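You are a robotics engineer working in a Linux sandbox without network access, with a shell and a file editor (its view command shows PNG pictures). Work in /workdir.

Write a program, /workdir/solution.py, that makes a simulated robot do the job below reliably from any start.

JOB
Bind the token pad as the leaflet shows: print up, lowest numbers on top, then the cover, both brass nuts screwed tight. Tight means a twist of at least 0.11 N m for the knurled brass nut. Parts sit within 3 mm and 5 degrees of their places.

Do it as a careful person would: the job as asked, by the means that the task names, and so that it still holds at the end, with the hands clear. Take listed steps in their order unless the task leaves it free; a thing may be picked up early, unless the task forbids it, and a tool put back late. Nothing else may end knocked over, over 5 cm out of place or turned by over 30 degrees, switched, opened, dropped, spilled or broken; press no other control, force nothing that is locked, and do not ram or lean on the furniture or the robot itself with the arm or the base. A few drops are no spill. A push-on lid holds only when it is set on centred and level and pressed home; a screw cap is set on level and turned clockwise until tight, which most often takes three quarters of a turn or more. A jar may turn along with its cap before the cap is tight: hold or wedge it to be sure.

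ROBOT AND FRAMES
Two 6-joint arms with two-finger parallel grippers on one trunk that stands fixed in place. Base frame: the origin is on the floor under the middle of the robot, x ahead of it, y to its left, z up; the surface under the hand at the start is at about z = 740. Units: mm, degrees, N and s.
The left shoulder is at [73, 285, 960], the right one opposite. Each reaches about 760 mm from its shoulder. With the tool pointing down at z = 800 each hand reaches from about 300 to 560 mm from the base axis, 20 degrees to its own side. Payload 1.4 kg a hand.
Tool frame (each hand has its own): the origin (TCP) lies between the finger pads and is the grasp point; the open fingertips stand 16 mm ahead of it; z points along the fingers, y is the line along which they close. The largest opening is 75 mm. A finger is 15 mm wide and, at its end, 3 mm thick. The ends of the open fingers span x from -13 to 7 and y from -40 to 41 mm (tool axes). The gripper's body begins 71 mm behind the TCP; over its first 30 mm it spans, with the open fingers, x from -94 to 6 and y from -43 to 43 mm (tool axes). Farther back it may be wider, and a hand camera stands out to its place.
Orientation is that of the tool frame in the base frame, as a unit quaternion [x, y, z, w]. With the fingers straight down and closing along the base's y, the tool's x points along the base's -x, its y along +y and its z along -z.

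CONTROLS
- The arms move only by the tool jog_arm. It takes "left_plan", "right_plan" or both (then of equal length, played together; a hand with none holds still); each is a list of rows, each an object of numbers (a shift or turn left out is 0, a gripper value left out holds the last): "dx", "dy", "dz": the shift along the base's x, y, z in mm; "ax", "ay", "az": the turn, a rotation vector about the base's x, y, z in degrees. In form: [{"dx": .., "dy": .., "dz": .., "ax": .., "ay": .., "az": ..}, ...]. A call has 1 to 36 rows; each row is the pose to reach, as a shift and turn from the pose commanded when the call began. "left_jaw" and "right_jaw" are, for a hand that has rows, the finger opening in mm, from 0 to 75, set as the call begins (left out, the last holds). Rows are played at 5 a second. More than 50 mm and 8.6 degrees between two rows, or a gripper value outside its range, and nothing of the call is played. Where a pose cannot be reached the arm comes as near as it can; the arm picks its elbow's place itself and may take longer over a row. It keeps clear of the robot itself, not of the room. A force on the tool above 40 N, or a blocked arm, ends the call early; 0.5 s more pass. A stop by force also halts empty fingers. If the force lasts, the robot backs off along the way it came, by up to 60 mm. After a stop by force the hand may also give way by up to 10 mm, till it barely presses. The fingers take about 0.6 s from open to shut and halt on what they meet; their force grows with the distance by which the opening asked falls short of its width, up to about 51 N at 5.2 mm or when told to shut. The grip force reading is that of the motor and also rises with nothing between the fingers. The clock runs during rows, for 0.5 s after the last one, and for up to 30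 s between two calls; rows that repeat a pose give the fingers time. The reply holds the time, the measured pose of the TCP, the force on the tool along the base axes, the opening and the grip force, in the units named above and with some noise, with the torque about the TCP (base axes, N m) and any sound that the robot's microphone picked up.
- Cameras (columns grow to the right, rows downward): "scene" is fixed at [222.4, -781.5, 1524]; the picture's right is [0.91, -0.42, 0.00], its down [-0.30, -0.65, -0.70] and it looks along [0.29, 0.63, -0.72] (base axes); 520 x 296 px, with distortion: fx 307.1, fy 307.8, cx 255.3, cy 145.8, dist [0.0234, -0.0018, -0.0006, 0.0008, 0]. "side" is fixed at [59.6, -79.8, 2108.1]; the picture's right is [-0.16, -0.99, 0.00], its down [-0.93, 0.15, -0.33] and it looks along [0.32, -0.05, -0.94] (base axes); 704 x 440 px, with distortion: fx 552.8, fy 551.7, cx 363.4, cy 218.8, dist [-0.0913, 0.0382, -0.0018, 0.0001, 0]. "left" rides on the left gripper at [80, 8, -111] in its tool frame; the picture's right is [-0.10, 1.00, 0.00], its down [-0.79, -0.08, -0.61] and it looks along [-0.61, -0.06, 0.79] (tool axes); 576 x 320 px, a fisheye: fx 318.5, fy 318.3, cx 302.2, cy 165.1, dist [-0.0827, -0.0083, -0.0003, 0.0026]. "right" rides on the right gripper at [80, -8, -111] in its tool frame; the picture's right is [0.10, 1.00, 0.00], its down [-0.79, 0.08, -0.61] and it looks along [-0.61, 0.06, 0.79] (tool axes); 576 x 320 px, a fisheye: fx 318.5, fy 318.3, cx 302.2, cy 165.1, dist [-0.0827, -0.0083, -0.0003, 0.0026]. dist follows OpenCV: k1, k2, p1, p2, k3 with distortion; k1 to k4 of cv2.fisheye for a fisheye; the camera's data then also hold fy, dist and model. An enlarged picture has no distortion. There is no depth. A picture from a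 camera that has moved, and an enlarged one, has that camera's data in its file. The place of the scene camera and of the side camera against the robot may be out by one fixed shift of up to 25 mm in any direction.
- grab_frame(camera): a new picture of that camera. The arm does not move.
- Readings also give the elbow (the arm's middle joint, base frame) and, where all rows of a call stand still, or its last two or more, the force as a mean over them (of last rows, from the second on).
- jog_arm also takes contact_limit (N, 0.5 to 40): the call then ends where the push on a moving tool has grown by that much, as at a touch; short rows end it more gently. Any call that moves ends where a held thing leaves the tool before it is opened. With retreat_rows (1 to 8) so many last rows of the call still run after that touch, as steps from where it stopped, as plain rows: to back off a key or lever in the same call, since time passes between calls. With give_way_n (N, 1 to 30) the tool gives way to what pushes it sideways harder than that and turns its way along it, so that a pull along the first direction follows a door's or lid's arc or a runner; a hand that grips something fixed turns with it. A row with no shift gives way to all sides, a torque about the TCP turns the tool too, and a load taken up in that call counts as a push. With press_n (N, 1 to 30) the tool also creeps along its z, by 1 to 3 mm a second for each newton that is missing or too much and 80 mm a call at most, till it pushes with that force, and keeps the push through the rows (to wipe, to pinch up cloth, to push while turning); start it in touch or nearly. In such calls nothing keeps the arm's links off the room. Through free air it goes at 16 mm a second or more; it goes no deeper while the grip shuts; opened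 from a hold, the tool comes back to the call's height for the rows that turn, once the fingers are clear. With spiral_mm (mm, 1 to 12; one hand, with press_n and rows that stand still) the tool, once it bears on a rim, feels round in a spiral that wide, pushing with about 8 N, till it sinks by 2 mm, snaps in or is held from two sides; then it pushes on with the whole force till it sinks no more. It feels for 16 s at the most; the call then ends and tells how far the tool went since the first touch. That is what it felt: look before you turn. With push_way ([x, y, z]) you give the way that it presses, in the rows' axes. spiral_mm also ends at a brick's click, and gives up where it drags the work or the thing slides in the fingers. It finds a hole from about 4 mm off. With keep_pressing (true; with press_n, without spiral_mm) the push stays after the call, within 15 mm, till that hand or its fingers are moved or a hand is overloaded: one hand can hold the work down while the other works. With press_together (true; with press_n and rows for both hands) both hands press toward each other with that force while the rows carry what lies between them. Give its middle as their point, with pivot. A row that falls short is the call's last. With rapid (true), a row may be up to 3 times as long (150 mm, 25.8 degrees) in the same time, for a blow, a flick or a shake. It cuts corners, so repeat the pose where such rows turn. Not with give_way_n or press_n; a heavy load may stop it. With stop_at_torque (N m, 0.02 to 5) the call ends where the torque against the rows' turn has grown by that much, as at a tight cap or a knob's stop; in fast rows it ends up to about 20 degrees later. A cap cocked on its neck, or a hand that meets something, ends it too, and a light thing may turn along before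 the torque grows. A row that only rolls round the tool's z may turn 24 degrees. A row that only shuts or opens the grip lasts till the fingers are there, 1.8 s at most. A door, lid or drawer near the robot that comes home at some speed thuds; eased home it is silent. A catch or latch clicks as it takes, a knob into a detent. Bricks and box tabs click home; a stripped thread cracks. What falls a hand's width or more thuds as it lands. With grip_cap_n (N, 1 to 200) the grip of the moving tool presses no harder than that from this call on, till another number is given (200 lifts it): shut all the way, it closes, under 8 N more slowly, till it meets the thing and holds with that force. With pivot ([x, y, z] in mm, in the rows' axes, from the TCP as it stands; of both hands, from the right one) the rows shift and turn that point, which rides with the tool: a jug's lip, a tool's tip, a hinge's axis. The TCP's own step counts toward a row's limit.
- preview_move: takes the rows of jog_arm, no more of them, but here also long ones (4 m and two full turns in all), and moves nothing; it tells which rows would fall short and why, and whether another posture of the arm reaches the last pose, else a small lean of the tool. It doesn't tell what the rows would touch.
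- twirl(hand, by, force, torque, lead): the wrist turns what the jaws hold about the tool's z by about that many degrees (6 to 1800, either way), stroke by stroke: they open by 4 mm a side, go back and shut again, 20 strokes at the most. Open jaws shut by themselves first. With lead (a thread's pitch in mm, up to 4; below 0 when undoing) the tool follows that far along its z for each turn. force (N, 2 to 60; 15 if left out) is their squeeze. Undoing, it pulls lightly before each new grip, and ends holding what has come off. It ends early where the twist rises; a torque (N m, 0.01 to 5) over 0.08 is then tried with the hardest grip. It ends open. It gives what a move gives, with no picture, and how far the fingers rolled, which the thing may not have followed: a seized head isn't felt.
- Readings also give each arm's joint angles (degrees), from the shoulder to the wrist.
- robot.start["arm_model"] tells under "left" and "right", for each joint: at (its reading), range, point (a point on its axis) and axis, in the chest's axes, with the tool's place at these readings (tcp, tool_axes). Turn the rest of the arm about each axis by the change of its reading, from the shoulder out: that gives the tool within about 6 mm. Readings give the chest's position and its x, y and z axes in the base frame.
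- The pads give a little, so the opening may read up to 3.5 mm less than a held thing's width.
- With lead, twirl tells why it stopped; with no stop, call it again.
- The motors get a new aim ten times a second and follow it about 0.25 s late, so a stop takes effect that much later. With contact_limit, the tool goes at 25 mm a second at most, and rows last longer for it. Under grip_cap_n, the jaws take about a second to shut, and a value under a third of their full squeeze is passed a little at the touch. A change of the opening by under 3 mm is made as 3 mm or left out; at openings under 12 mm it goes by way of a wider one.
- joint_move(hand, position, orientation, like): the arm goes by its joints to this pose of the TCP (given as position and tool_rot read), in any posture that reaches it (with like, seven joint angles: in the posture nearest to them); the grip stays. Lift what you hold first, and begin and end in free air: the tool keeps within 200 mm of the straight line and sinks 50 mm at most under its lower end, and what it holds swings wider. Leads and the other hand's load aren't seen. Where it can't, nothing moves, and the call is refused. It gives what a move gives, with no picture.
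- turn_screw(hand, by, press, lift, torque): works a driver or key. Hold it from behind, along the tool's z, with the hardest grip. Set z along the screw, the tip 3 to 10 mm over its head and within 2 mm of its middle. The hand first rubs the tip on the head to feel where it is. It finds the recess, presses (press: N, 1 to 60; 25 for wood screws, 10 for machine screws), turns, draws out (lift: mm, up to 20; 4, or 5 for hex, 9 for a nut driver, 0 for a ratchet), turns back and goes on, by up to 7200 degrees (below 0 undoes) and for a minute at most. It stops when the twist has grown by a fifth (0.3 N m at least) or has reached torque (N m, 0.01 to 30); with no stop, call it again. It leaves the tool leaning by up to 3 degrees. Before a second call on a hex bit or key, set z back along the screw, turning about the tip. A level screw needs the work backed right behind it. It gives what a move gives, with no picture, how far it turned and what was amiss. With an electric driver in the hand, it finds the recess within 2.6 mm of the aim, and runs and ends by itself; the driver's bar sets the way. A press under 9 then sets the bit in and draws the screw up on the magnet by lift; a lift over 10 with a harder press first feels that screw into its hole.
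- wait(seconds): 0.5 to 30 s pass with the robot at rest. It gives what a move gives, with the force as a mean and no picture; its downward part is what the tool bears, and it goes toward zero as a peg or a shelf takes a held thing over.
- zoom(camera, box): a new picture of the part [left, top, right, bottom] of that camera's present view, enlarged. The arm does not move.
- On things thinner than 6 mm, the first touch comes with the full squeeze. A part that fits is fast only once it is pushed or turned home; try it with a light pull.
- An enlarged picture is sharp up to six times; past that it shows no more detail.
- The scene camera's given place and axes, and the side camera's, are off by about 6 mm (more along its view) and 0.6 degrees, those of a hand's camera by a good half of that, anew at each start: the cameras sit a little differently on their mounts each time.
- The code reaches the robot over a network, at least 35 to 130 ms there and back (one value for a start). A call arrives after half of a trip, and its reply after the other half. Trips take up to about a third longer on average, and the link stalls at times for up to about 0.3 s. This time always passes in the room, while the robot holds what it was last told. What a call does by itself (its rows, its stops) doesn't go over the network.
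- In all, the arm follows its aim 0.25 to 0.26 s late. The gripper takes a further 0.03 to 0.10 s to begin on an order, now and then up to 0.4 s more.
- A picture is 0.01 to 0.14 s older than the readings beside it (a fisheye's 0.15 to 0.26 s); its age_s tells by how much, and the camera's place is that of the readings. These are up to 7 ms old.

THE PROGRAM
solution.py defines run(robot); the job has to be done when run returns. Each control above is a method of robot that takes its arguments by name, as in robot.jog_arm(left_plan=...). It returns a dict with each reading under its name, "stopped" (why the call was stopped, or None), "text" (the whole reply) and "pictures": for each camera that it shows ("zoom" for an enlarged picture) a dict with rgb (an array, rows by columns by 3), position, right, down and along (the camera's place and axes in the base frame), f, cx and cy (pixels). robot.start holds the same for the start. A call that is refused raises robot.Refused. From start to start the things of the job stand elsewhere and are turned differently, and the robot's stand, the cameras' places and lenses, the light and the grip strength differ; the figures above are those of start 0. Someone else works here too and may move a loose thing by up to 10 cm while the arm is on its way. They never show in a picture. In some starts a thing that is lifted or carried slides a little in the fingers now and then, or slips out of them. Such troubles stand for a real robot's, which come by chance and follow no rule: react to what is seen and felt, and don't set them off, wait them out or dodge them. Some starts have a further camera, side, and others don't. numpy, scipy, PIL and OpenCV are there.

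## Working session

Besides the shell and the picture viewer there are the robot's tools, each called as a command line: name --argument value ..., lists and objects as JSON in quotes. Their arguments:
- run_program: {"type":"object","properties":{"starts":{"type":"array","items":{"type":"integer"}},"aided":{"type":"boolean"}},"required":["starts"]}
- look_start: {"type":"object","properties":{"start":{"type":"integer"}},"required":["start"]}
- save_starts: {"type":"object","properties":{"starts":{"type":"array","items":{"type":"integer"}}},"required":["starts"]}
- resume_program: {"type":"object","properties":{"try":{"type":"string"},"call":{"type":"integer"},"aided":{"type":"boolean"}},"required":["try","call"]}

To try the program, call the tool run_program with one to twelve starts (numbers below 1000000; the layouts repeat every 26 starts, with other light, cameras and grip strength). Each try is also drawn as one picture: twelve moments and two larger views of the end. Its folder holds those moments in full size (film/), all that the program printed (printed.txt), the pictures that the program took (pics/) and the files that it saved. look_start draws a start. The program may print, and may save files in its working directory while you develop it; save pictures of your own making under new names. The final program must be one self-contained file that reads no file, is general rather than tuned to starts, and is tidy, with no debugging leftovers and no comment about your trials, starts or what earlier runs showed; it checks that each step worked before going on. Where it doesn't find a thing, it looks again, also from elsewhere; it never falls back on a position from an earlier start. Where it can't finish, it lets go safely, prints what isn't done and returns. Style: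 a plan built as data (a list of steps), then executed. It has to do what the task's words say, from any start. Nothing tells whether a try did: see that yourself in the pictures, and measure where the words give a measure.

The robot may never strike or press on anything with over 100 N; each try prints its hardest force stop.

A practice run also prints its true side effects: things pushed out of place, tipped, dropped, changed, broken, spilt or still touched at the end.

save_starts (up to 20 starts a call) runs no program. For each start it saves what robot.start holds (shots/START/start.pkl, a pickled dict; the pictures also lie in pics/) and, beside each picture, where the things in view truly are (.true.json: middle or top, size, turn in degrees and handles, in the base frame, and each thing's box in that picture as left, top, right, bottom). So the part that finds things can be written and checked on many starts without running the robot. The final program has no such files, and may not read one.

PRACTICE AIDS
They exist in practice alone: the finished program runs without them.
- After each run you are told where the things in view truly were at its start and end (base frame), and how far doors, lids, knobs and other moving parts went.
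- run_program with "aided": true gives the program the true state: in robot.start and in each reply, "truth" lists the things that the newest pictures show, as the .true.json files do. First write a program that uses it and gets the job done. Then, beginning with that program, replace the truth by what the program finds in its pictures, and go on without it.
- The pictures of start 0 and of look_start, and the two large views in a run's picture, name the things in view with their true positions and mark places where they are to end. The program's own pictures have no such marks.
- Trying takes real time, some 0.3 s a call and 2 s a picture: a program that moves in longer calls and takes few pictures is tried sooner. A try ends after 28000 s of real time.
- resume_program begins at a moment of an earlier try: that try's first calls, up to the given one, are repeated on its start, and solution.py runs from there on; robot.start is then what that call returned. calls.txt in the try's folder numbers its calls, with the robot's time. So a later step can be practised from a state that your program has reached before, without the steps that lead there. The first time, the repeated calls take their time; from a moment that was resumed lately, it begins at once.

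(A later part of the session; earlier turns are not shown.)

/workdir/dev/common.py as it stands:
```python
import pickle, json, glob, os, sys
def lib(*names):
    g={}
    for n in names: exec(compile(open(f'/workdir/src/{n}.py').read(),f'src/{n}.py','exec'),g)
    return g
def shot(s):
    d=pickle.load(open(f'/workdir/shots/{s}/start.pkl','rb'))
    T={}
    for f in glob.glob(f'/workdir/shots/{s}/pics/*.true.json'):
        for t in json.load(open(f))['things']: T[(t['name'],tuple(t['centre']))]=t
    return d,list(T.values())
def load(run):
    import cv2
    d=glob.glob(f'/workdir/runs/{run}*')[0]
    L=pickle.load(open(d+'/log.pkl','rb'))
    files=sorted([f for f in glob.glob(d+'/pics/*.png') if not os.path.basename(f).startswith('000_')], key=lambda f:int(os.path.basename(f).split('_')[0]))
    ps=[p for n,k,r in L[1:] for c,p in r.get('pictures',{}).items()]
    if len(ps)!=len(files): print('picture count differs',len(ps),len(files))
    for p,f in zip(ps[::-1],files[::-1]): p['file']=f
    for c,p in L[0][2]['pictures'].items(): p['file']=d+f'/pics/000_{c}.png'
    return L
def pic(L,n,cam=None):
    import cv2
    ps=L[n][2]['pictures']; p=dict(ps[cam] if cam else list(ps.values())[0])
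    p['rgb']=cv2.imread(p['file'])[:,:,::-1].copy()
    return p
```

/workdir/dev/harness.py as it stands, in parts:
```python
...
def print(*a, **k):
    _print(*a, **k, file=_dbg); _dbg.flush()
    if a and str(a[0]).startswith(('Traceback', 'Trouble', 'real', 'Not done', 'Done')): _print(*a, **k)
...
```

run_program --starts '[0,2,4,5,8,11]'

```text
start 0: the program ran to its end; ended at 945 s after 589 calls; force stops 1, the hardest at 43 N; side effects: none; picture: runs/033_start0/film.png
truly, at the start (base frame, mm): back board middle [492.0, -178.0, 767.0], turned -77.0 degrees; blue token wad middle [608.0, 23.0, 745.0], turned -124.0 degrees; green token wad middle [321.0, -291.0, 745.0], turned 174.0 degrees; yellow token wad middle [329.0, -61.0, 745.0], turned 60.0 degrees; pink token wad middle [480.0, -463.0, 745.0], turned -11.0 degrees; red pad cover middle [601.0, -179.0, 755.0], turned -84.0 degrees; knurled brass nut middle [648.0, 178.0, 745.0], turned -53.0 degrees; knurled brass nut middle [663.0, -483.0, 745.0], turned 33.0 degrees; cover rest middle [601.0, -179.0, 747.0], turned -84.0 degrees
truly, at the end (base frame, mm): back board middle [414.0, -276.0, 767.0], turned 23.0 degrees; blue token wad middle [414.0, -276.0, 749.0], turned 23.0 degrees; green token wad middle [414.0, -276.0, 759.0], turned 23.0 degrees; yellow token wad middle [414.0, -276.0, 769.0], turned 23.0 degrees; pink token wad middle [414.0, -276.0, 779.0], turned 23.0 degrees; red pad cover middle [414.0, -277.0, 785.0], turned 23.0 degrees; knurled brass nut middle [648.0, 178.0, 745.0], turned -53.0 degrees; knurled brass nut middle [360.0, -281.0, 798.0], turned -174.0 degrees; cover rest middle [601.0, -179.0, 747.0], turned -84.0 degrees
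Trouble: the pink slipped from the right hand
Trouble: the pink slipped from the right hand
Trouble: the cover doesn't lie flat on the pad
Trouble: the nut doesn't sit well in the fingers
Trouble: the nut isn't on its post
Trouble: the nut isn't on its post
Trouble: the nut isn't on its post
Trouble: the nut isn't on its post
Trouble: the nut isn't on its post
Trouble: the nut isn't on its post
Trouble: the nut isn't on its post
Not done: screw the first nut tight; screw the second nut tight
real 917 calls 589

start 2: the program ran to its end; ended at 1770 s after 994 calls; force stops 0; side effects: none; picture: runs/033_start2/film.png
truly, at the start (base frame, mm): back board middle [316.0, -337.0, 767.0], turned 105.0 degrees; blue token wad middle [452.0, -141.0, 745.0], turned 34.0 degrees; green token wad middle [487.0, -300.0, 745.0], turned -138.0 degrees; yellow token wad middle [472.0, 51.0, 745.0], turned -65.0 degrees; pink token wad middle [638.0, -368.0, 745.0], turned -108.0 degrees; red pad cover middle [628.0, -160.0, 755.0], turned -111.0 degrees; knurled brass nut middle [564.0, 122.0, 745.0], turned -25.0 degrees; knurled brass nut middle [567.0, -490.0, 745.0], turned 15.0 degrees
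truly, at the end (base frame, mm): back board middle [295.0, -359.0, 767.0], turned 32.0 degrees; blue token wad middle [295.0, -360.0, 749.0], turned 32.0 degrees; green token wad middle [295.0, -359.0, 759.0], turned 32.0 degrees; yellow token wad middle [294.0, -360.0, 769.0], turned 31.0 degrees; pink token wad middle [295.0, -359.0, 779.0], turned 32.0 degrees; red pad cover middle [295.0, -359.0, 785.0], turned 32.0 degrees; knurled brass nut middle [330.0, -318.0, 792.0], turned -37.0 degrees; knurled brass nut middle [242.0, -372.0, 792.0], turned 89.0 degrees; cover rest middle [628.0, -160.0, 747.0], turned -111.0 degrees
Trouble: the yellow isn't where it was
Trouble: the cover doesn't lie flat on the pad
Trouble: the cover doesn't lie flat on the pad
Trouble: the nut isn't on its post
Trouble: the nut isn't on its post
Trouble: the nut isn't down on the cover
Trouble: the nut isn't on its post
Done: the pad is bound
real 2234 calls 994

start 4: the program ran to its end; ended at 1581 s after 851 calls; force stops 0; side effects: none; picture: runs/033_start4/film.png
truly, at the start (base frame, mm): back board middle [306.0, -128.0, 767.0], turned -129.0 degrees; blue token wad middle [628.0, 156.0, 745.0], turned -88.0 degrees; green token wad middle [553.0, -471.0, 745.0], turned 143.0 degrees; yellow token wad middle [435.0, 115.0, 745.0], turned 90.0 degrees; pink token wad middle [576.0, -175.0, 745.0], turned 118.0 degrees; red pad cover middle [610.0, -10.0, 755.0], turned -90.0 degrees; knurled brass nut middle [457.0, 386.0, 745.0], turned 126.0 degrees; knurled brass nut middle [457.0, -80.0, 745.0], turned -7.0 degrees
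truly, at the end (base frame, mm): back board middle [308.0, -115.0, 767.0], turned -140.0 degrees; blue token wad middle [309.0, -115.0, 749.0], turned -140.0 degrees; green token wad middle [309.0, -115.0, 759.0], turned -140.0 degrees; yellow token wad middle [308.0, -115.0, 769.0], turned -140.0 degrees; pink token wad middle [308.0, -114.0, 779.0], turned -140.0 degrees; red pad cover middle [308.0, -116.0, 785.0], turned -140.0 degrees; knurled brass nut middle [279.0, -161.0, 792.0], turned 99.0 degrees; knurled brass nut middle [359.0, -95.0, 792.0], turned 44.0 degrees
Trouble: the cover has slid to the fingers' ends
Trouble: the nut doesn't sit well in the fingers
Trouble: the nut isn't where it was
Trouble: the nut isn't on its post
Trouble: the nut isn't on its post
Trouble: the nut isn't on its post
Done: the pad is bound
real 1828 calls 851

start 5: the program ran to its end; ended at 1499 s after 887 calls; force stops 0; side effects: none; picture: runs/033_start5/film.png
truly, at the start (base frame, mm): back board middle [401.0, -98.0, 767.0], turned 176.0 degrees; blue token wad middle [661.0, 211.0, 745.0], turned -8.0 degrees; green token wad middle [552.0, -244.0, 745.0], turned -176.0 degrees; yellow token wad middle [383.0, 189.0, 745.0], turned 125.0 degrees; pink token wad middle [506.0, -500.0, 745.0], turned 9.0 degrees; red pad cover middle [573.0, 6.0, 755.0], turned -59.0 degrees; knurled brass nut middle [675.0, 294.0, 745.0], turned -161.0 degrees; knurled brass nut middle [520.0, -178.0, 745.0], turned -29.0 degrees; cover rest middle [573.0, 6.0, 747.0], turned -59.0 degrees
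truly, at the end (base frame, mm): back board middle [415.0, -136.0, 767.0], turned 160.0 degrees; blue token wad middle [416.0, -136.0, 749.0], turned 160.0 degrees; green token wad middle [416.0, -136.0, 759.0], turned 160.0 degrees; yellow token wad middle [416.0, -136.0, 769.0], turned 160.0 degrees; pink token wad middle [415.0, -136.0, 779.0], turned 160.0 degrees; red pad cover middle [415.0, -136.0, 785.0], turned 160.0 degrees; knurled brass nut middle [461.0, -28.0, 745.0], turned 162.0 degrees; knurled brass nut middle [459.0, -169.0, 793.0], turned -66.0 degrees
Trouble: the cover has slid to the fingers' ends
Trouble: the cover has slid to the fingers' ends
Trouble: the cover has slid to the fingers' ends
Trouble: the cover has slid to the fingers' ends
Trouble: the cover has slid to the fingers' ends
Trouble: the cover has slid to the fingers' ends
Trouble: the nut doesn't sit well in the fingers
Trouble: the nut isn't on its post
Trouble: the nut isn't on its post
Trouble: the nut isn't on its post
Trouble: the nut isn't on its post
Trouble: the nut doesn't go onto the post
Trouble: the nut isn't on its post
Trouble: the nut doesn't go onto the post
Not done: screw the first nut tight; screw the second nut tight
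real 1702 calls 887

start 8: the program ran to its end; ended at 1287 s after 709 calls; force stops 0; side effects: none; picture: runs/033_start8/film.png
truly, at the start (base frame, mm): back board middle [374.0, -71.0, 767.0], turned -126.0 degrees; blue token wad middle [528.0, 329.0, 745.0], turned 178.0 degrees; green token wad middle [395.0, -280.0, 745.0], turned 41.0 degrees; yellow token wad middle [345.0, 124.0, 745.0], turned -80.0 degrees; pink token wad middle [636.0, -545.0, 745.0], turned 127.0 degrees; red pad cover middle [520.0, -50.0, 755.0], turned -106.0 degrees; knurled brass nut middle [560.0, 108.0, 745.0], turned 23.0 degrees; knurled brass nut middle [502.0, -366.0, 745.0], turned -48.0 degrees; cover rest middle [520.0, -50.0, 747.0], turned -106.0 degrees
truly, at the end (base frame, mm): back board middle [392.0, -140.0, 767.0], turned -155.0 degrees; blue token wad middle [392.0, -140.0, 749.0], turned -155.0 degrees; green token wad middle [393.0, -139.0, 759.0], turned -155.0 degrees; yellow token wad middle [393.0, -140.0, 769.0], turned -155.0 degrees; pink token wad middle [392.0, -140.0, 779.0], turned -155.0 degrees; red pad cover middle [392.0, -140.0, 785.0], turned -155.0 degrees; knurled brass nut middle [447.0, -133.0, 794.0], turned -153.0 degrees; knurled brass nut middle [502.0, -366.0, 745.0], turned -48.0 degrees
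Trouble: the cover doesn't go onto the posts
Trouble: the cover doesn't lie flat on the pad
Trouble: the nut isn't where it was
Trouble: the nut doesn't sit well in the fingers
Trouble: the nut isn't on its post
Trouble: the nut isn't on its post
Trouble: the nut isn't on its post
Trouble: the nut isn't on its post
Trouble: the nut isn't on its post
Trouble: the nut isn't on its post
Not done: screw the first nut tight; screw the second nut tight
real 1472 calls 709

start 11: the program ran to its end; ended at 1613 s after 888 calls; force stops 0; side effects: none; picture: runs/033_start11/film.png
truly, at the start (base frame, mm): back board middle [426.0, -150.0, 767.0], turned -3.0 degrees; blue token wad middle [647.0, 250.0, 745.0], turned -86.0 degrees; green token wad middle [433.0, -289.0, 745.0], turned -25.0 degrees; yellow token wad middle [436.0, 142.0, 745.0], turned -37.0 degrees; pink token wad middle [449.0, -25.0, 745.0], turned 100.0 degrees; red pad cover middle [642.0, 16.0, 755.0], turned -124.0 degrees; knurled brass nut middle [502.0, 298.0, 745.0], turned 61.0 degrees; knurled brass nut middle [637.0, -139.0, 745.0], turned 114.0 degrees; cover rest middle [642.0, 16.0, 747.0], turned -124.0 degrees
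truly, at the end (base frame, mm): back board middle [447.0, -151.0, 767.0], turned -13.0 degrees; blue token wad middle [448.0, -152.0, 749.0], turned -13.0 degrees; green token wad middle [448.0, -151.0, 759.0], turned -13.0 degrees; yellow token wad middle [447.0, -152.0, 769.0], turned -13.0 degrees; pink token wad middle [447.0, -152.0, 779.0], turned -13.0 degrees; red pad cover middle [446.0, -151.0, 785.0], turned -14.0 degrees; knurled brass nut middle [471.0, -31.0, 745.0], turned 89.0 degrees; knurled brass nut middle [400.0, -123.0, 792.0], turned 146.0 degrees
Trouble: the blue slipped from the left hand
Trouble: the blue slipped from the right hand
Trouble: the nut doesn't sit well in the fingers
Trouble: the nut doesn't sit well in the fingers
Trouble: the nut isn't down on the cover
Trouble: the nut slipped from the left hand
Trouble: the nut slipped from the left hand
Trouble: the nut doesn't go onto the post
Trouble: the nut doesn't go onto the post
Trouble: the nut doesn't go onto the post
Not done: screw the first nut tight; screw the second nut tight
real 1804 calls 888
```

```bash
cd /workdir && for s in 2; do f=runs/033_start$s/dbg.txt; n=$(grep -n "CHECKPOINT on6\|CHECKPOINT cover6" $f | head -1 | cut -d: -f1); tail -n +$n $f | grep -v -E " (fit|cal|settle|sink) " | cut -c1-170 | head -150; done
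```

```text
407 CHECKPOINT cover6 407
412 travel miss [-1.33  1.83 -5.95  0.42  0.93  0.16]
415 round [ 557.67 -494.06  751.  ] tilt 0.0 score 0.88 found 0.94 err 0.074
415 move nut False right 24 grip [-2.81  2.36  8.91] 320 28 to [ 520. -360.  751.] -20
418 round [ 557.91 -494.2   751.  ] tilt 0.0 score 0.87 found 1.0 err 0.059
422 round [ 557.41 -493.48  751.  ] tilt 0.0 score 0.93 found 1.0 err 0.061
426 at grasp [ 0.91  0.88  0.73 -0.05 -0.13  0.16] [-7.2  2.5  1.7]
427 shut [-0.39  0.84 -2.91  0.47  0.34  0.27] 20.6 18.6
431 round [ 555.1  -492.39  828.99] tilt 0.65 score 0.88 found 0.65 err 0.041
431 inhand [-0.16 -0.32 -0.01  0.    0.   -0.  ]
434 round [ 521.73 -361.14  833.8 ] tilt 0.93 score 0.72 found 0.6 err 0.033
434 inhand [ 0.16  0.07 -0.29  0.    0.   -0.  ]
436 lowered [-0.21 -0.3  -0.58  0.06 -0.18  0.15] [-1.3  0.1  1.7]
441 round [ 520.74 -360.61  751.  ] tilt 0.0 score 0.79 found 0.99 err 0.062
441 move nut True right 0 grip [0.  0.  7.5] 100 0 to [ 313.16 -391.51  806.  ] -120
444 round [ 520.1  -361.36  751.  ] tilt 0.0 score 0.82 found 0.79 err 0.053
447 round [ 520.15 -361.27  751.  ] tilt 0.0 score 0.85 found 0.92 err 0.072
450 at grasp [ 0.2   0.27  0.09  0.23 -0.14  0.19] [-1.7  0.6  1.1]
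451 shut [ 0.59 -0.41 -1.64  0.39 -0.15  0.19] 21.0 18.8
455 round [ 517.93 -360.72  827.83] tilt 0.6 score 0.88 found 0.76 err 0.062
455 inhand [ 0.13  0.02  0.47 -0.   -0.    0.  ]
458 round [ 326.24 -381.54  831.24] tilt 0.49 score 0.85 found 0.76 err 0.051
458 inhand [ 0.19  0.04 -0.56 -0.   -0.   -0.11]
459 round [ 313.66 -392.08  795.  ] tilt 0.0 score 0.88 found 1.0 err 0.096
464 round [ 313.41 -391.47  809.53] tilt 0.52 score 0.84 found 0.76 err 0.052
464 inhand [-0.27 -0.05  0.15  0.    0.   -0.  ]
468 round [ 313.98 -391.54  803.23] tilt 0.51 score 0.83 found 0.61 err 0.069
468 inhand [-0.14 -0.02 -0.12 -0.    0.    0.  ]
468 RESULT nut PASS [-0.38 -0.6   2.89] [-0.2  0.4  4.2]
469 stroke 168 167 [ 314.1  -391.93  803.34] [-2.1 -2.5 13.1] [-0.09  0.2   0.07]
473 round [ 315.56 -390.41  803.34] tilt 0.0 score 0.74 found 0.79 err 0.047
475 regrip [1.46 1.53 0.  ] [-0.21  0.96 -0.04] 20.3
476 stroke 216 216 [ 316.35 -390.84  802.74] [-7.1 -1.4 13.5] [-0.03  0.    0.09]
480 round [ 316.69 -390.65  802.74] tilt 0.0 score 0.75 found 0.76 err 0.083
483 regrip [0.34 0.19 0.  ] [ 0.56 -0.7   1.73] 20.3
484 stroke 216 216 [ 318.1  -390.83  802.14] [-1.5 -3.  13.3] [0.03 0.22 0.09]
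488 round [ 318.31 -391.04  802.14] tilt 0.0 score 0.75 found 0.72 err 0.117
490 regrip [ 0.2  -0.21 -0.  ] [ 0.33  0.71 -1.18] 20.6
491 stroke 216 216 [ 319.9  -390.6   801.54] [ 0.3 -2.5 11.9] [-0.02  0.23  0.11]
495 round [ 319.67 -390.88  801.54] tilt 0.0 score 0.75 found 0.76 err 0.125
497 regrip [-0.23 -0.27 -0.  ] [ 0.45  0.63 -0.02] 20.6
498 stroke 216 215 [ 321.3  -390.14  800.94] [-6.6  0.9 13.2] [-0.16  0.01  0.09]
502 round [ 321.65 -390.31  800.94] tilt 0.0 score 0.75 found 0.76 err 0.131
504 regrip [ 0.35 -0.17 -0.  ] [ 0.29 -0.15 -0.11] 20.6
505 stroke 216 216 [ 323.23 -390.48  800.34] [-3.1 -1.  14.1] [-0.07 -0.04  0.06]
509 round [ 323.53 -389.96  800.34] tilt 0.0 score 0.75 found 0.76 err 0.112
511 regrip [0.29 0.52 0.  ] [-0.48 -0.3  -1.2 ] 20.5
512 stroke 216 216 [ 324.08 -390.55  799.74] [-4.2 -0.9 12.5] [-0.09 -0.01  0.13]
516 round [ 324.58 -390.13  799.74] tilt 0.0 score 0.75 found 0.76 err 0.123
518 regrip [0.49 0.42 0.  ] [-0.23 -0.33  0.2 ] 20.3
519 stroke 216 215 [ 325.46 -390.34  799.14] [-2.1 -3.8 11. ] [-0.09  0.04  0.08]
523 round [ 325.73 -390.47  799.14] tilt 0.0 score 0.75 found 0.78 err 0.112
525 regrip [ 0.26 -0.13  0.  ] [ 0.41  0.4  -0.22] 20.6
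526 stroke 216 215 [ 327.37 -390.06  798.54] [-1.5 -2.1 12.5] [-0.1   0.05  0.07]
530 round [ 327.56 -389.75  798.54] tilt 0.0 score 0.74 found 0.75 err 0.072
532 regrip [0.2  0.31 0.  ] [ 0.68  0.74 -0.32] 20.5
533 STOPPED stopped in row 27 (right hand): the torque grew by the amount asked; the commanded pose is now the measured one
533 stroke 216 193 [ 327.34 -388.36  798.01] [0.1 1.2 0. ] [ 0.   -0.04 -0.03]
537 round [ 326.61 -388.79  798.  ] tilt 0.0 score 0.88 found 0.93 err 0.089
539 regrip [-0.73 -0.43 -0.  ] [ 0.35  0.81 -0.15] 20.8
544 tighten 0 0.075 [ 0.   1.7 24.1] [ 327.24 -389.64  804.63]
548 tighten 1 0.0 [-1.2  1.8 24.3] [ 327.23 -389.81  802.08]
552 tighten 2 -0.04 [ 1.   0.3 24.1] [ 328.07 -389.25  799.99]
556 tighten 3 0.103 [-2.3  0.3 25.1] [ 328.37 -389.92  799.3 ]
560 tighten 4 0.132 [-0.7 -0.4 26.5] [ 328.8  -389.6   799.09]
564 tighten 5 0.108 [-0.8 -0.9 27.7] [ 329.01 -389.52  798.97]
568 tighten 6 0.108 [ 0.2 -2.1 27.1] [ 329.22 -389.53  798.53]
572 tighten 7 0.148 [-0.8 -1.6 26.3] [ 329.63 -388.69  798.87]
576 tighten 8 0.138 [-2.2 -1.6 27.3] [ 329.73 -388.66  798.71]
580 tighten 9 0.155 [-1.1 -1.1 26.6] [ 330.31 -388.45  798.73]
584 tighten 10 0.138 [-1.3 -1.1 26.9] [ 330.88 -387.93  798.5 ]
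588 tighten 11 0.17 [-2.7 -1.7 26.9] [ 331.54 -387.66  798.19]
592 round [ 310.88 -397.16  798.01] tilt 0.0 score 0.75 found 0.51 err 0.223
Trouble: the nut isn't on its post
599 round [ 290.88 -399.81  800.85] tilt 0.0 score 0.7 found 0.79 err 0.12
599 on post [-0.37 -0.57 11.2 ]
603 round [ 292.25 -401.48  798.05] tilt 0.0 score 0.75 found 0.74 err 0.164
605 regrip [ 0.3  -0.78  0.  ] [-0.3   0.5  -1.08] 19.8
606 STOPPED stopped in row 3 (right hand): the torque grew by the amount asked; the commanded pose is now the measured one
606 stroke 216 17 [ 297.73 -404.67  798.  ] [ 1.1 -0.3  0. ] [-0.03  0.05 -0.01]
610 round [ 297.24 -404.99  798.  ] tilt 0.0 score 0.86 found 0.86 err 0.133
612 regrip [-0.49 -0.31 -0.  ] [-0.52  0.64 -0.43] 20.6
617 tighten 0 0.13 [-1.   1.1 23.6] [ 297.2  -405.09  804.31]
621 tighten 1 0.03 [-1.1  0.4 24.6] [ 296.94 -404.89  802.2 ]
625 tighten 2 -0.025 [-0.2  0.6 24.5] [ 297.97 -405.31  800.69]
629 tighten 3 0.092 [-1.9  0.4 25.7] [ 298.39 -405.29  799.4 ]
633 tighten 4 0.082 [-0.8  0.5 27.2] [ 298.52 -405.18  799.29]
637 tighten 5 0.11 [ 0.3 -0.1 27.3] [ 298.56 -404.68  798.96]
641 tighten 6 0.118 [-2.3 -0.1 27.4] [ 298.97 -404.52  798.83]
645 tighten 7 0.142 [-1.6  0.4 27.6] [ 298.97 -404.26  798.85]
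649 tighten 8 0.153 [-2.3 -0.4 27.4] [ 299.77 -403.94  798.9 ]
653 tighten 9 0.15 [-0.7 -0.4 27. ] [ 300.05 -403.83  798.93]
657 tighten 10 0.168 [-1.5 -1.4 27.7] [ 300.63 -403.41  798.73]
661 tighten 11 0.162 [-2.  -0.6 27.1] [ 301.38 -403.24  798.73]
665 round [ 281.76 -416.6   798.  ] tilt 0.0 score 0.81 found 0.26 err 0.22
Trouble: the nut isn't on its post
671 round [ 267.18 -415.12  800.85] tilt 0.0 score 0.66 found 0.78 err 0.083
671 on post [-0.48 -0.56 10.31]
675 round [ 268.49 -416.57  797.15] tilt 0.0 score 0.74 found 0.71 err 0.095
678 regrip [ 0.22 -0.11 -0.  ] [ 0.5  -0.03 -0.85] 21.0
679 STOPPED stopped in row 3 (right hand): the torque grew by the amount asked; the commanded pose is now the measured one
679 stroke 216 16 [ 268.86 -418.02  797.7 ] [ 1.9 -0.3  0. ] [-0.06  0.08  0.01]
683 round [ 268.74 -417.14  797.7 ] tilt 0.0 score 0.86 found 0.86 err 0.083
684 regrip [-0.12  0.88  0.  ] [ 0.16 -0.06 -1.4 ] 20.6
689 tighten 0 0.138 [-0.4  1.9 25.3] [ 268.77 -417.75  803.4 ]
693 tighten 1 0.032 [-0.6  0.5 23.5] [ 268.75 -417.56  800.85]
697 tighten 2 0.078 [-1.1  1.  25.4] [ 268.9  -417.9   799.68]
701 tighten 3 0.118 [ 0.   0.1 26.2] [ 268.65 -417.84  799.48]
705 tighten 4 0.125 [-0.6  0.5 28. ] [ 269.   -417.55  799.29]
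709 tighten 5 0.16 [-1.2 -0.3 26.1] [ 269.34 -417.18  799.39]
713 tighten 6 0.148 [-1.3 -1.9 26.5] [ 269.56 -416.41  799.03]
717 tighten 7 0.193 [-0.9 -0.8 26.6] [ 269.89 -416.45  799.  ]
721 tighten 8 0.213 [-2.   0.3 26.6] [ 270.18 -415.82  798.93]
725 tighten 9 0.188 [-0.7  0.6 27.3] [ 270.77 -415.7   799.04]
729 tighten 10 0.2 [-2.1 -0.7 27.9] [ 271.84 -415.21  798.76]
737 round [ 266.34 -414.91  800.62] tilt 0.0 score 0.7 found 0.79 err 0.153
737 on post [-0.32 -0.56  9.31]
738 CHECKPOINT first7 738
746 round [562.04 120.14 751.  ] tilt 0.0 score 0.88 found 0.96 err 0.122
746 move nut False left 35 grip [-1.83  3.17  8.91] 300 28 to [460. -30. 751.] 60
749 round [562.21 119.26 751.  ] tilt 0.0 score 0.86 found 1.0 err 0.078
752 round [562.86 118.68 751.  ] tilt 0.0 score 0.86 found 1.0 err 0.085
753 at grasp [-0.18 -1.24 -1.4   0.11  0.34  0.02] [ 4.5 -1.  -0.4]
754 shut [ 0.72  0.04 -1.39  0.17  0.33  0.29] 20.6 18.5
758 round [559.99 119.47 827.04] tilt 0.86 score 0.83 found 0.71 err 0.125
758 inhand [-0.18 -0.11 -0.   -0.   -0.   -0.  ]
761 round [462.39 -29.05 833.08] tilt 0.41 score 0.9 found 0.69 err 0.076
761 inhand [ 0.13  0.08  0.26 -0.   -0.    0.  ]
763 lowered [ 0.17  0.06  0.05 -0.02 -0.38  0.14] [ 0.8 -0.7 -0.2]
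768 round [459.07 -29.29 751.  ] tilt 0.0 score 0.92 found 1.0 err 0.089
768 move nut True right 9 grip [0.  0.  7.5] 240 0 to [ 303.   -317.49  806.  ] 120
772 round [456.05 -30.53 751.  ] tilt 0.0 score 0.83 found 0.89 err 0.14
775 round [456.02 -30.95 751.  ] tilt 0.0 score 0.89 found 0.96 err 0.146
776 at grasp [1.57 0.87 1.11 0.09 0.01 0.21] [-0.5 -0.1  1.3]
777 shut [-0.5   0.37 -1.9   0.16  0.36 -0.05] 21.0 18.8
781 round [454.41 -32.5  828.27] tilt 0.33 score 0.94 found 0.78 err 0.104
781 inhand [-0.18  0.11 -0.76 -0.   -0.    0.  ]
784 round [ 315.39 -305.18  832.09] tilt 0.47 score 0.78 found 0.65 err 0.148
784 inhand [ 0.17 -0.09  1.35  0.1   0.06  0.  ]
785 round [ 303.37 -317.76  795.  ] tilt 0.0 score 0.9 found 1.0 err 0.04
791 round [ 303.12 -317.96  809.23] tilt 0.4 score 0.73 found 0.62 err 0.092
791 inhand [-0.2   0.12 -0.69 -0.    0.    0.  ]
795 round [ 303.89 -317.12  802.16] tilt 0.36 score 0.74 found 0.54 err 0.152
795 RESULT nut PASS [-0.36  0.14  3.84] [-0.3  0.8  5.4]
796 stroke 168 167 [ 303.23 -317.9   803.34] [-1.1 -1.9 14.3] [-0.12  0.12  0.08]
800 round [ 304.37 -316.01  803.34] tilt 0.0 score 0.66 found 0.68 err 0.045
802 regrip [1.14 1.89 0.  ] [-0.78 -0.47 -0.03] 20.2
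803 stroke 216 216 [ 305.04 -316.46  802.74] [-1.  -3.  13.6] [-0.08  0.03  0.08]
808 round [ 305.03 -316.09  802.74] tilt 0.0 score 0.69 found 0.68 err 0.093
810 regrip [-0.01  0.37  0.  ] [ 0.28 -0.49  0.3 ] 20.3
```

View /workdir/runs/033_start2/film.png

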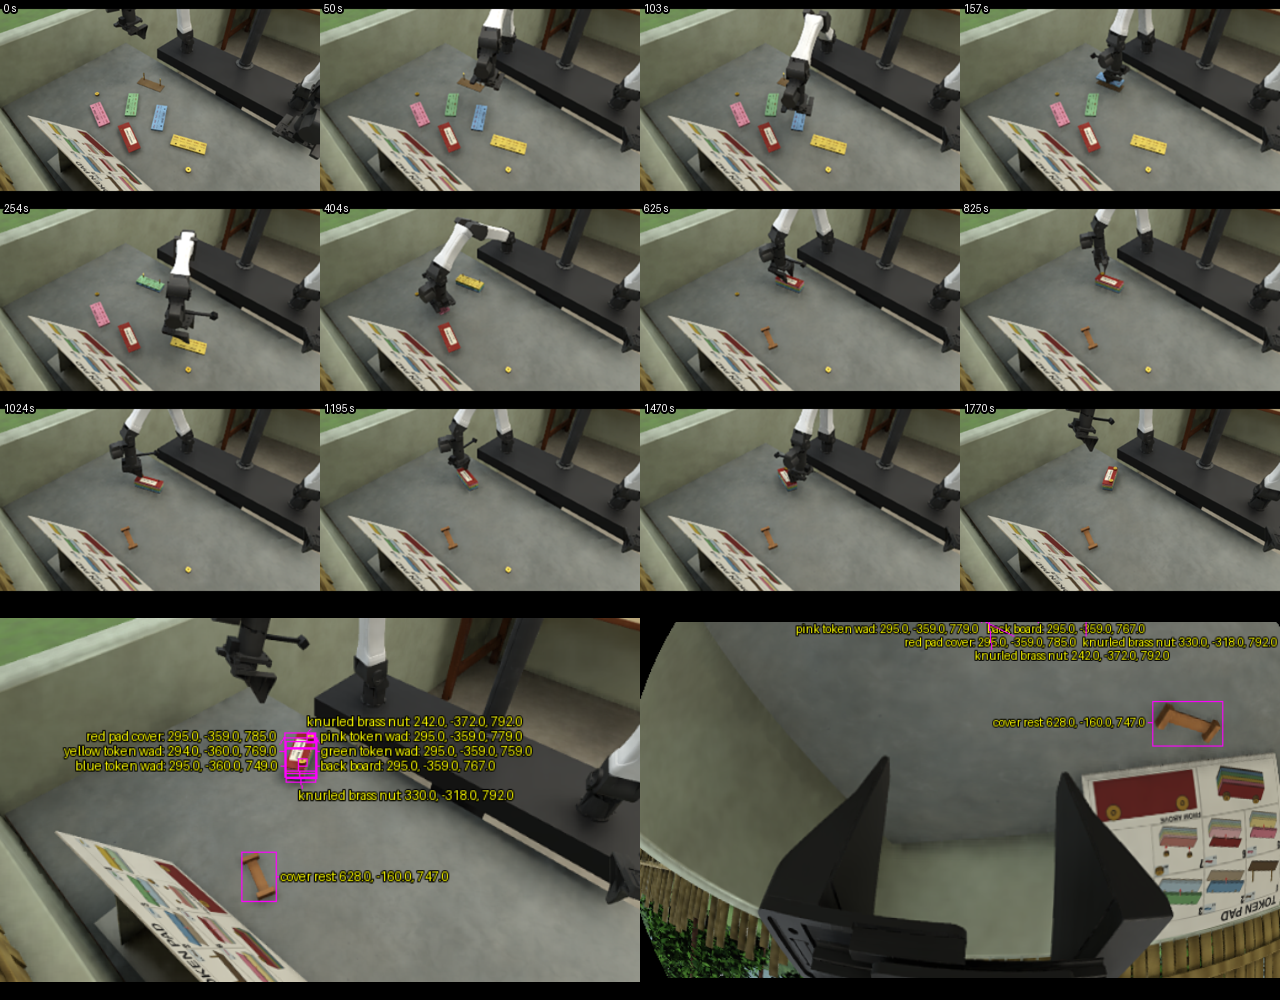

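```bash
cd /workdir/dev && cat rd.py; python3 rd.py 033_start2 right 526 592 | cut -c1-200 | grep -v " wait " | head -50
```

```text
import sys,pickle,numpy as np
L=pickle.load(open(f'runs/{sys.argv[1]}/log.pkl','rb')); h=sys.argv[2]
D={}
for l in open(f'runs/{sys.argv[1]}/dbg.txt'):
    w=l.split()
    if w and w[0].isdigit() and w[1] in ('inhand','RESULT','STOPPED'): D.setdefault(int(w[0]),[]).append(' '.join(w[1:])[:70])
for i in range(int(sys.argv[3]),int(sys.argv[4])):
    n,k,r=L[i]
    if n=='jog_arm': print(i,r['time'],len(k.get(h+'_plan',[])),r[h+'_position'],r[h+'_width'],r[h+'_grip_force'],[l for l in r['text'].splitlines() if not l.startswith(('left','right','chest','time'))] or '',D.get(i,''))
    elif i in D: print(i,'     ',D[i])Traceback (most recent call last):
  File "/workdir/dev/rd.py", line 2, in <module>
    L=pickle.load(open(f'runs/{sys.argv[1]}/log.pkl','rb')); h=sys.argv[2]
                  ~~~~^^^^^^^^^^^^^^^^^^^^^^^^^^^^^^^^^^^^
FileNotFoundError: [Errno 2] No such file or directory: 'runs/033_start2/log.pkl'
```

```bash
cd /workdir && for s in 0 4 5 8 11; do echo "== $s"; f=runs/033_start$s/dbg.txt; n=$(grep -n "CHECKPOINT cover6" $f | head -1 | cut -d: -f1); tail -n +$n $f | grep -E "Trouble|RESULT|STOPPED|on post|CHECK|inhand.*[3-9]\.[0-9]+ +[-0-9. ]+ +[-0-9.]+ +[-0-9.]+\]" | cut -c1-110 | head -34; done
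```

```text
== 0
432 CHECKPOINT cover6 432
488 RESULT nut FAIL [-0.35 -0.21 -0.65] [ 0.9 -0.3  4.7]
Trouble: the nut doesn't sit well in the fingers
500 STOPPED stopped in row 12 (right hand): the force on the tool passed its limit at 43 N (the readings are f
528 on post [ 0.97  0.48 16.59]
Trouble: the nut isn't on its post
537 on post [-0.07  0.51 18.71]
Trouble: the nut isn't on its post
546 on post [-0.03  0.51 18.72]
Trouble: the nut isn't on its post
555 on post [-0.01  0.69 18.31]
Trouble: the nut isn't on its post
564 on post [ 0.01  0.42 17.48]
Trouble: the nut isn't on its post
573 on post [-0.05  0.49 18.69]
Trouble: the nut isn't on its post
582 on post [-0.06  0.49 18.97]
Trouble: the nut isn't on its post
589 CHECKPOINT hands9 589
== 4
421 CHECKPOINT cover6 421
Trouble: the nut doesn't sit well in the fingers
Trouble: the nut isn't where it was
504 RESULT nut PASS [-0.4  -0.55  2.68] [-0.7 -0.7  6.1]
Trouble: the nut isn't on its post
530 on post [-0.38  0.66 16.03]
Trouble: the nut isn't on its post
550 on post [-0.41  0.68 15.38]
Trouble: the nut isn't on its post
603 on post [-0.36  0.71 12.32]
611 STOPPED stopped in row 27 (right hand): the torque grew by the amount asked; the commanded pose is now the
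651 on post [-0.21  0.37 11.78]
652 CHECKPOINT first7 652
744 RESULT nut PASS [-0.03  0.31  3.21] [-0.1 -0.5  5.3]
816 STOPPED stopped in row 8 (right hand): the torque grew by the amount asked; the commanded pose is now the 
848 on post [-0.33  0.6  11.46]
849 CHECKPOINT second8 849
851 CHECKPOINT hands9 851
== 5
549 CHECKPOINT cover6 549
584 RESULT nut FAIL [-0.76 -0.05  0.88] [1.5 1.3 5.6]
Trouble: the nut doesn't sit well in the fingers
633 RESULT nut PASS [-0.65 -0.21  1.57] [1.3 1.5 5.4]
Trouble: the nut isn't on its post
656 on post [-0.27  1.03 16.7 ]
Trouble: the nut isn't on its post
684 on post [-0.18  0.78 16.34]
Trouble: the nut isn't on its post
703 on post [-0.16  0.71 15.71]
Trouble: the nut isn't on its post
Trouble: the nut doesn't go onto the post
799 on post [-0.22  0.4  15.85]
Trouble: the nut isn't on its post
Trouble: the nut doesn't go onto the post
887 CHECKPOINT hands9 887
== 8
473 CHECKPOINT cover6 473
Trouble: the nut isn't where it was
Trouble: the nut doesn't sit well in the fingers
594 RESULT nut PASS [-0.6  -1.04  3.63] [-2.  -2.1  4. ]
Trouble: the nut isn't on its post
606 on post [-0.43  0.77 17.26]
Trouble: the nut isn't on its post
624 on post [-0.4   0.8  16.62]
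Trouble: the nut isn't on its post
644 on post [-0.32  0.83 15.89]
Trouble: the nut isn't on its post
673 on post [-0.28  0.81 14.93]
Trouble: the nut isn't on its post
691 on post [-0.17  0.62 14.13]
Trouble: the nut isn't on its post
709 CHECKPOINT hands9 709
== 11
413 CHECKPOINT cover6 413
Trouble: the nut doesn't sit well in the fingers
Trouble: the nut doesn't sit well in the fingers
553 RESULT nut PASS [-0.19 -0.52  2.5 ] [1.6 1.3 4.7]
631 STOPPED stopped in row 24 (right hand): the torque grew by the amount asked; the commanded pose is now the
Trouble: the nut isn't down on the cover
Trouble: the nut slipped from the left hand
Trouble: the nut slipped from the left hand
Trouble: the nut doesn't go onto the post
Trouble: the nut doesn't go onto the post
Trouble: the nut doesn't go onto the post
888 CHECKPOINT hands9 888
```

```bash
cd /workdir && python3 dev/rd.py 033_start2 right 526 592 | cut -c1-260 | head -30; echo; f=runs/033_start8/dbg.txt; awk '$1>=473 && $1<=645' $f | grep -v -E " (fit|cal|settle|sink) " | cut -c1-130 | head -90
```

```text
526 957.2 29 [333.9, -391.9, 807.8] 19.8 18.3  
527 958.6 4 [333.7, -391.6, 808.4] 19.8 18.5  
528 966.7 34 [335.3, -391.3, 803.9] 43.7 0.2  
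531 969.1 3 [336.2, -389.2, 810.2] 43.8 0.0  
532 972.2 6 [336.8, -388.3, 810.4] 20.5 17.5  
533 980.8 29 [333.8, -390.9, 808.1] 19.8 19.5 ['stopped in row 27 (right hand): the torque grew by the amount asked; the commanded pose is now the measured one'] ['STOPPED stopped in row 27 (right hand): the torque grew by the amount ']
534 982.2 4 [334.1, -391.1, 807.6] 19.7 19.2  
535 987.2 20 [336.9, -391.1, 806.3] 43.7 0.1  
538 989.6 3 [335.3, -389.2, 808.6] 43.7 0.1  
539 991.6 6 [334.9, -389.1, 809.2] 20.8 50.9  
540 993.8 8 [335.2, -389.7, 806.2] 20.8 51.2  
541 995.0 3 [334.9, -390.9, 805.0] 20.8 50.6  
545 999.5 3 [334.9, -391.3, 802.5] 20.3 50.8  
549 1004.1 3 [335.7, -390.4, 800.6] 19.7 51.0  
553 1008.6 3 [335.8, -391.7, 799.9] 19.4 51.2  
557 1013.1 3 [335.7, -392.1, 799.8] 19.4 51.2  
561 1017.6 3 [336.1, -391.6, 799.8] 19.4 51.5  
565 1022.1 3 [336.2, -391.6, 799.8] 19.4 51.3  
569 1026.6 3 [336.4, -391.1, 799.7] 19.4 50.8  
573 1031.1 3 [336.3, -391.6, 800.0] 19.4 51.3  
577 1035.6 3 [336.6, -391.0, 800.2] 19.4 50.9  
581 1040.1 3 [336.7, -391.1, 800.2] 19.4 50.8  
585 1044.6 3 [337.8, -389.9, 800.2] 19.4 51.4  
589 1049.4 4 [338.2, -389.4, 802.3] 19.4 50.7  
590 1056.0 27 [351.3, -382.7, 805.8] 44.2 0.0  

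473 CHECKPOINT cover6 473
481 round [564.66 103.66 751.  ] tilt 0.0 score 0.88 found 1.0 err 0.106
481 move nut False left 57 grip [-3.44  1.25  8.91] 340 28 to [310.  90. 751.] -100
485 round [564.76 103.95 751.  ] tilt 0.0 score 0.93 found 1.0 err 0.096
501 round [517.51  41.09 751.  ] tilt 0.0 score 0.84 found 0.99 err 0.116
501 move nut False left 55 grip [-1.83  3.17  8.91] 300 28 to [340.  60. 751.] -40
504 round [517.27  40.28 751.  ] tilt 0.0 score 0.81 found 1.0 err 0.083
507 round [517.51  41.37 751.  ] tilt 0.0 score 0.8 found 1.0 err 0.076
510 at grasp [ 0.23 -0.32 -0.08  0.15 -0.04 -0.06] [0.9 0.3 0. ]
511 shut [-1.56 -0.21 -2.55  0.16  0.28  0.19] 20.7 16.4
515 round [514.19  41.98 828.  ] tilt 0.82 score 0.75 found 0.67 err 0.055
515 inhand [-0.03 -0.01  0.54  0.   -0.    0.  ]
518 round [343.89  58.54 833.5 ] tilt 1.05 score 0.63 found 0.51 err 0.054
518 inhand [ 0.12  0.31  0.05 -0.   -0.    0.  ]
520 lowered [ 0.19 -0.58  0.02  0.07  0.07  0.12] [-0.9  0.4  0.8]
525 round [338.97  58.03 751.  ] tilt 0.0 score 0.77 found 1.0 err 0.07
525 move nut True right 28 grip [0.  0.  7.5] 180 0 to [415.66 -37.22 806.  ] 120
530 round [339.64  59.05 751.  ] tilt 0.0 score 0.84 found 0.83 err 0.116
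533 round [339.85  59.11 751.  ] tilt 0.0 score 0.89 found 0.97 err 0.141
536 at grasp [-1.16 -1.55  0.04 -0.2   0.27  0.05] [-0.4 -2.5  1.2]
537 shut [-0.73 -1.4  -2.24 -0.1   0.23 -0.06] 20.1 17.3
541 round [337.14  56.36 829.08] tilt 0.58 score 0.89 found 0.72 err 0.103
541 inhand [ 0.    0.2   1.35 -0.    0.    0.  ]
544 round [407.22 -22.32 831.7 ] tilt 0.84 score 0.73 found 0.58 err 0.067
547 round [310.41  30.73 825.3 ] tilt 0.14 score 0.87 found 0.67 err 0.155
547 inhand [ 0.    0.21  1.12  0.    0.   -0.  ]
549 lowered [-0.02 -0.18  0.22  0.06  0.09  0.15] [-0.7 -1.   1. ]
555 round [310.88  30.5  751.  ] tilt 0.0 score 0.83 found 0.85 err 0.129
563 round [310.63  30.62 751.  ] tilt 0.0 score 0.82 found 0.96 err 0.12
563 move nut True right 28 grip [0.  0.  7.5] 180 0 to [415.61 -37.31 806.  ] 120
567 round [310.7  30.8 751. ] tilt 0.0 score 0.83 found 0.86 err 0.13
570 round [311.14  30.54 751.  ] tilt 0.0 score 0.89 found 0.96 err 0.133
571 at grasp [ 0.08  0.94 -0.49  0.18  0.16  0.08] [0.1 0.5 1.5]
572 shut [-0.2   0.01 -2.94 -0.03  0.3   0.18] 20.1 16.4
576 round [310.2   28.26 828.59] tilt 0.5 score 0.88 found 0.68 err 0.084
576 inhand [-0.    0.09 -0.02 -0.    0.    0.  ]
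579 round [406.16 -25.88 830.95] tilt 0.74 score 0.75 found 0.62 err 0.076
579 inhand [ 0.   -0.   -0.24  0.    0.    0.  ]
580 round [415.82 -37.95 795.  ] tilt 0.0 score 0.86 found 0.92 err 0.054
589 round [416.13 -38.43 810.43] tilt 0.42 score 0.79 found 0.61 err 0.09
589 inhand [ 0.    0.15 -0.31  0.   -0.    0.  ]
594 round [416.57 -38.53 802.37] tilt 0.38 score 0.76 found 0.57 err 0.117
594 RESULT nut PASS [-0.6  -1.04  3.63] [-2.  -2.1  4. ]
595 stroke 168 168 [416.4  -38.63 803.33] [ 3.1 -0.9 11.7] [-0.15  0.07  0.08]
599 round [422.84 -45.75 803.33] tilt 0.0 score 0.8 found 0.79 err 0.113
606 round [420.83 -50.83 800.92] tilt 0.0 score 0.64 found 0.76 err 0.095
606 on post [-0.43  0.77 17.26]
610 round [420.17 -52.16 804.18] tilt 0.0 score 0.84 found 0.9 err 0.108
612 regrip [1.8  0.38 0.  ] [-0.21 -0.43 -2.28] 20.4
613 stroke 216 216 [418.69 -49.42 803.58] [ 2.8 -0.3 11.7] [-0.13  0.07  0.06]
617 round [425.08 -59.58 803.58] tilt 0.0 score 0.8 found 0.74 err 0.076
624 round [423.17 -62.88 801.03] tilt 0.0 score 0.65 found 0.76 err 0.136
624 on post [-0.4   0.8  16.62]
628 round [423.26 -64.23 803.65] tilt 0.0 score 0.84 found 0.85 err 0.093
632 regrip [2.14 0.03 0.  ] [-0.53 -0.92 -0.69] 20.4
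633 stroke 216 215 [421.43 -61.96 803.06] [ 2.3 -0.3 11.8] [-0.13  0.02  0.05]
637 round [429.35 -73.96 803.05] tilt 0.0 score 0.78 found 0.74 err 0.105
644 round [427.32 -76.76 800.72] tilt 0.0 score 0.65 found 0.76 err 0.086
644 on post [-0.32  0.83 15.89]
```

```bash
cd /workdir && cat dev/v2.py; ls dev; ls runs/033_start8/pics | tail -5
```

```text
from common import *; from draw import *
import cv2, numpy as np
G=lib('a_geom','b_cam','c_vision'); globals().update(G)
def getview(L,n):
    r=L[n][2]; v=View(pic(L,n)); d=r['view']; v.pose=d['pose']; v.tool=d['tool']; v.width=d['width']; v.hand=d['hand']
    return read_colours(v,d['cast'],[apply(d['tool'],h) for h in d.get('hulls',gripper_hulls(d['width']))])
if __name__=='__main__':
    run,cols,sc,g=sys.argv[1],int(sys.argv[2]),float(sys.argv[3]),float(sys.argv[4])
    L=load(run); ims=[]
    ns=[n for n,(a,k,r) in enumerate(L) if n and r.get('view')]
    sel=[]
    for a in sys.argv[5:]:
        if a=='wide': sel+=[n for n in ns if L[n][1]['box'][2]-L[n][1]['box'][0]>440]
        elif '-' in a: lo,hi=map(int,a.split('-')); sel+=[n for n in ns if lo<=n<=hi]
        else: sel.append(int(a))
    for n in sel or ns:
        v=getview(L,n); im=(255*(v.rgb[:,:,::-1]/255.)**(1/g)).astype(np.uint8).copy()
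        for name,F in L[n][2].get('fits',[]): draw_fit(G,v,name,v.pose@F,im)
        for P in L[n][2].get('marks',[]):
            for p in P: cv2.circle(im,(int(p[0]*16),int(p[1]*16)),12,(255,0,255),-1,cv2.LINE_AA,4)
        cv2.putText(im,str(n),(4,26),0,1.0,(0,255,255),2); ims.append(im)
    tile(ims,cols,'/workdir/dev/t.png',sc)
col.py
common.py
draw.py
e1.py
e10.py
e2.py
e3.py
e4.py
e5.py
e6.py
e7.py
e8.py
e9.py
err.pkl
harness.py
kin0.py
m1.png
m2.png
m3.png
m4.png
m5.png
meas.py
mont.py
n1.py
n2.py
n3.py
nc.py
ov.py
rd.py
res.py
slips.py
src_v1
t.png
t_cal.py
t_err.py
t_fit.py
t_fr.py
t_kin.py
t_plan.py
t_post0.py
t_reach.py
t_round.py
t_tip.py
tile.py
v.py
v2.py
x_common.py
752_zoom.png
756_zoom.json
756_zoom.png
765_zoom.json
765_zoom.png
```

```bash
cd /workdir && python3 - <<'E'
import pickle,numpy as np
L=pickle.load(open('runs/033_start8/log.pkl','rb'))
for i in list(range(592,603))+list(range(611,620)):
    n,k,r=L[i]
    if n=='zoom': continue
    p=k.get('right_plan',[])
    print(i,n,r['time'],len(p),{a:b for a,b in k.items() if 'plan' not in a},r['right_position'],r['right_width'],r['right_wrist_force'],r['right_joint angles'], list(p[-1].values()) if p else '', [l for l in r['text'].splitlines() if not l.startswith(('left','right','chest','time'))])
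E
cd dev && python3 v2.py 033_start8 4 0.5 1.3 589 594 599 606 610 617 624 628
```

```text
592 jog_arm 1004.8 5 {} [412.5, -41.0, 809.6] 19.7 [-2.3, -2.1, 4.5] [40.5, 52.4, 0.0, 67.9, 61.9, 88.7, -54.0] [-0.027, 0.055, -4.442, -0.0, -0.0, 0.0] []
593 wait 1005.9 0 {'seconds': 0.5} [412.5, -41.0, 809.6] 19.7 [-2.0, -2.1, 4.0] [40.5, 52.4, 0.0, 67.9, 61.9, 88.7, -54.0]  []
595 jog_arm 1011.8 22 {'press_n': 9, 'stop_at_torque': 0.13} [415.1, -40.4, 805.6] 19.7 [3.1, -0.9, 11.7] [30.1, 44.4, 0.0, 83.5, 53.9, 88.7, 103.5] [2.66, 2.182, -1.686, -7.366, -1.879, -168.046] []
596 jog_arm 1013.1 4 {'press_n': 1} [415.3, -40.5, 805.7] 19.7 [-1.3, -2.0, 8.0] [30.1, 44.4, 0.0, 83.5, 53.9, 88.7, 103.4] [0.0, 0.0, -0.0, 0.0, -0.0, 0.0] []
597 jog_arm 1020.5 33 {'right_jaw': 44.0} [411.2, -31.9, 803.0] 43.9 [-0.1, 4.0, 4.2] [41.6, 45.0, 0.0, 82.3, 53.9, 86.2, -99.9] [-2.087, -3.75, 9.802, -6.859, -0.399, -144.551] []
598 wait 1021.6 0 {'seconds': 0.5} [411.3, -32.0, 803.0] 43.9 [0.2, 3.6, 3.2] [41.6, 45.0, 0.0, 82.3, 53.9, 86.2, -99.9]  []
600 jog_arm 1023.7 6 {'right_jaw': 75.0} [415.1, -32.7, 803.6] 74.8 [0.6, 2.3, 3.3] [41.4, 45.0, 0.0, 82.2, 53.4, 86.9, -100.4] [0.0, 0.0, -0.0, 0.0, -0.0, 0.0] []
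601 jog_arm 1025.1 4 {} [410.4, -43.6, 822.1] 74.8 [0.2, 0.6, -0.3] [40.7, 43.4, 0.0, 80.6, 59.1, 87.0, -100.6] [0.223, -0.366, 31.03, 0.001, 0.001, -0.0] []
602 jog_arm 1026.0 2 {} [410.2, -42.9, 832.8] 74.8 [6.1, 4.4, -0.8] [40.8, 42.6, 0.0, 79.5, 61.1, 87.0, -100.6] [0.083, -0.133, 11.503, 0.0, 0.0, -0.0] []
611 jog_arm 1043.0 2 {} [416.8, -58.0, 813.6] 74.8 [2.7, 2.2, -0.1] [39.3, 42.7, 0.0, 84.2, 55.5, 88.6, -101.3] [0.951, 0.392, -3.172, 0.209, 0.049, 0.115] []
612 jog_arm 1048.3 6 {'grip_cap_n': 20.0, 'right_jaw': 0.0} [416.5, -57.9, 812.8] 20.4 [0.7, -0.1, 1.3] [39.2, 42.8, 0.0, 84.2, 55.5, 88.3, -101.5] [0.0, 0.0, -0.0, 0.0, -0.0, 0.0] []
613 jog_arm 1055.5 29 {'press_n': 9, 'stop_at_torque': 0.13} [417.1, -51.1, 809.9] 20.1 [2.8, -0.3, 11.7] [28.6, 42.9, 0.0, 85.3, 53.5, 88.2, 103.8] [1.811, 3.572, 0.272, 6.57, 1.641, 143.6] []
614 jog_arm 1056.9 4 {'press_n': 1} [417.1, -50.9, 810.1] 20.1 [0.5, -1.0, 6.8] [28.6, 43.0, 0.0, 85.1, 53.7, 88.3, 104.0] [0.0, 0.0, -0.0, 0.0, -0.0, 0.0] []
615 jog_arm 1064.5 34 {'right_jaw': 44.0} [415.4, -45.4, 803.0] 43.9 [-0.7, 2.1, 3.0] [39.4, 43.4, 0.0, 85.0, 52.3, 85.1, -101.3] [-1.778, -3.931, 5.471, -7.279, 0.347, -143.82] []
616 wait 1065.6 0 {'seconds': 0.5} [415.5, -45.5, 803.0] 43.9 [-0.9, 2.9, 2.8] [39.4, 43.4, 0.0, 85.0, 52.3, 85.1, -101.3]  []
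618 jog_arm 1067.7 6 {'right_jaw': 75.0} [421.3, -46.4, 804.0] 74.8 [-0.6, 0.2, 2.3] [39.1, 43.2, 0.0, 85.2, 51.2, 86.0, -101.4] [0.0, 0.0, -0.0, 0.0, -0.0, 0.0] []
619 jog_arm 1069.0 4 {} [413.0, -58.2, 820.2] 74.8 [-0.6, 0.0, -0.7] [38.7, 41.8, 0.0, 83.7, 57.4, 86.2, -101.5] [0.219, -0.349, 31.058, 0.001, 0.001, -0.0] []
```

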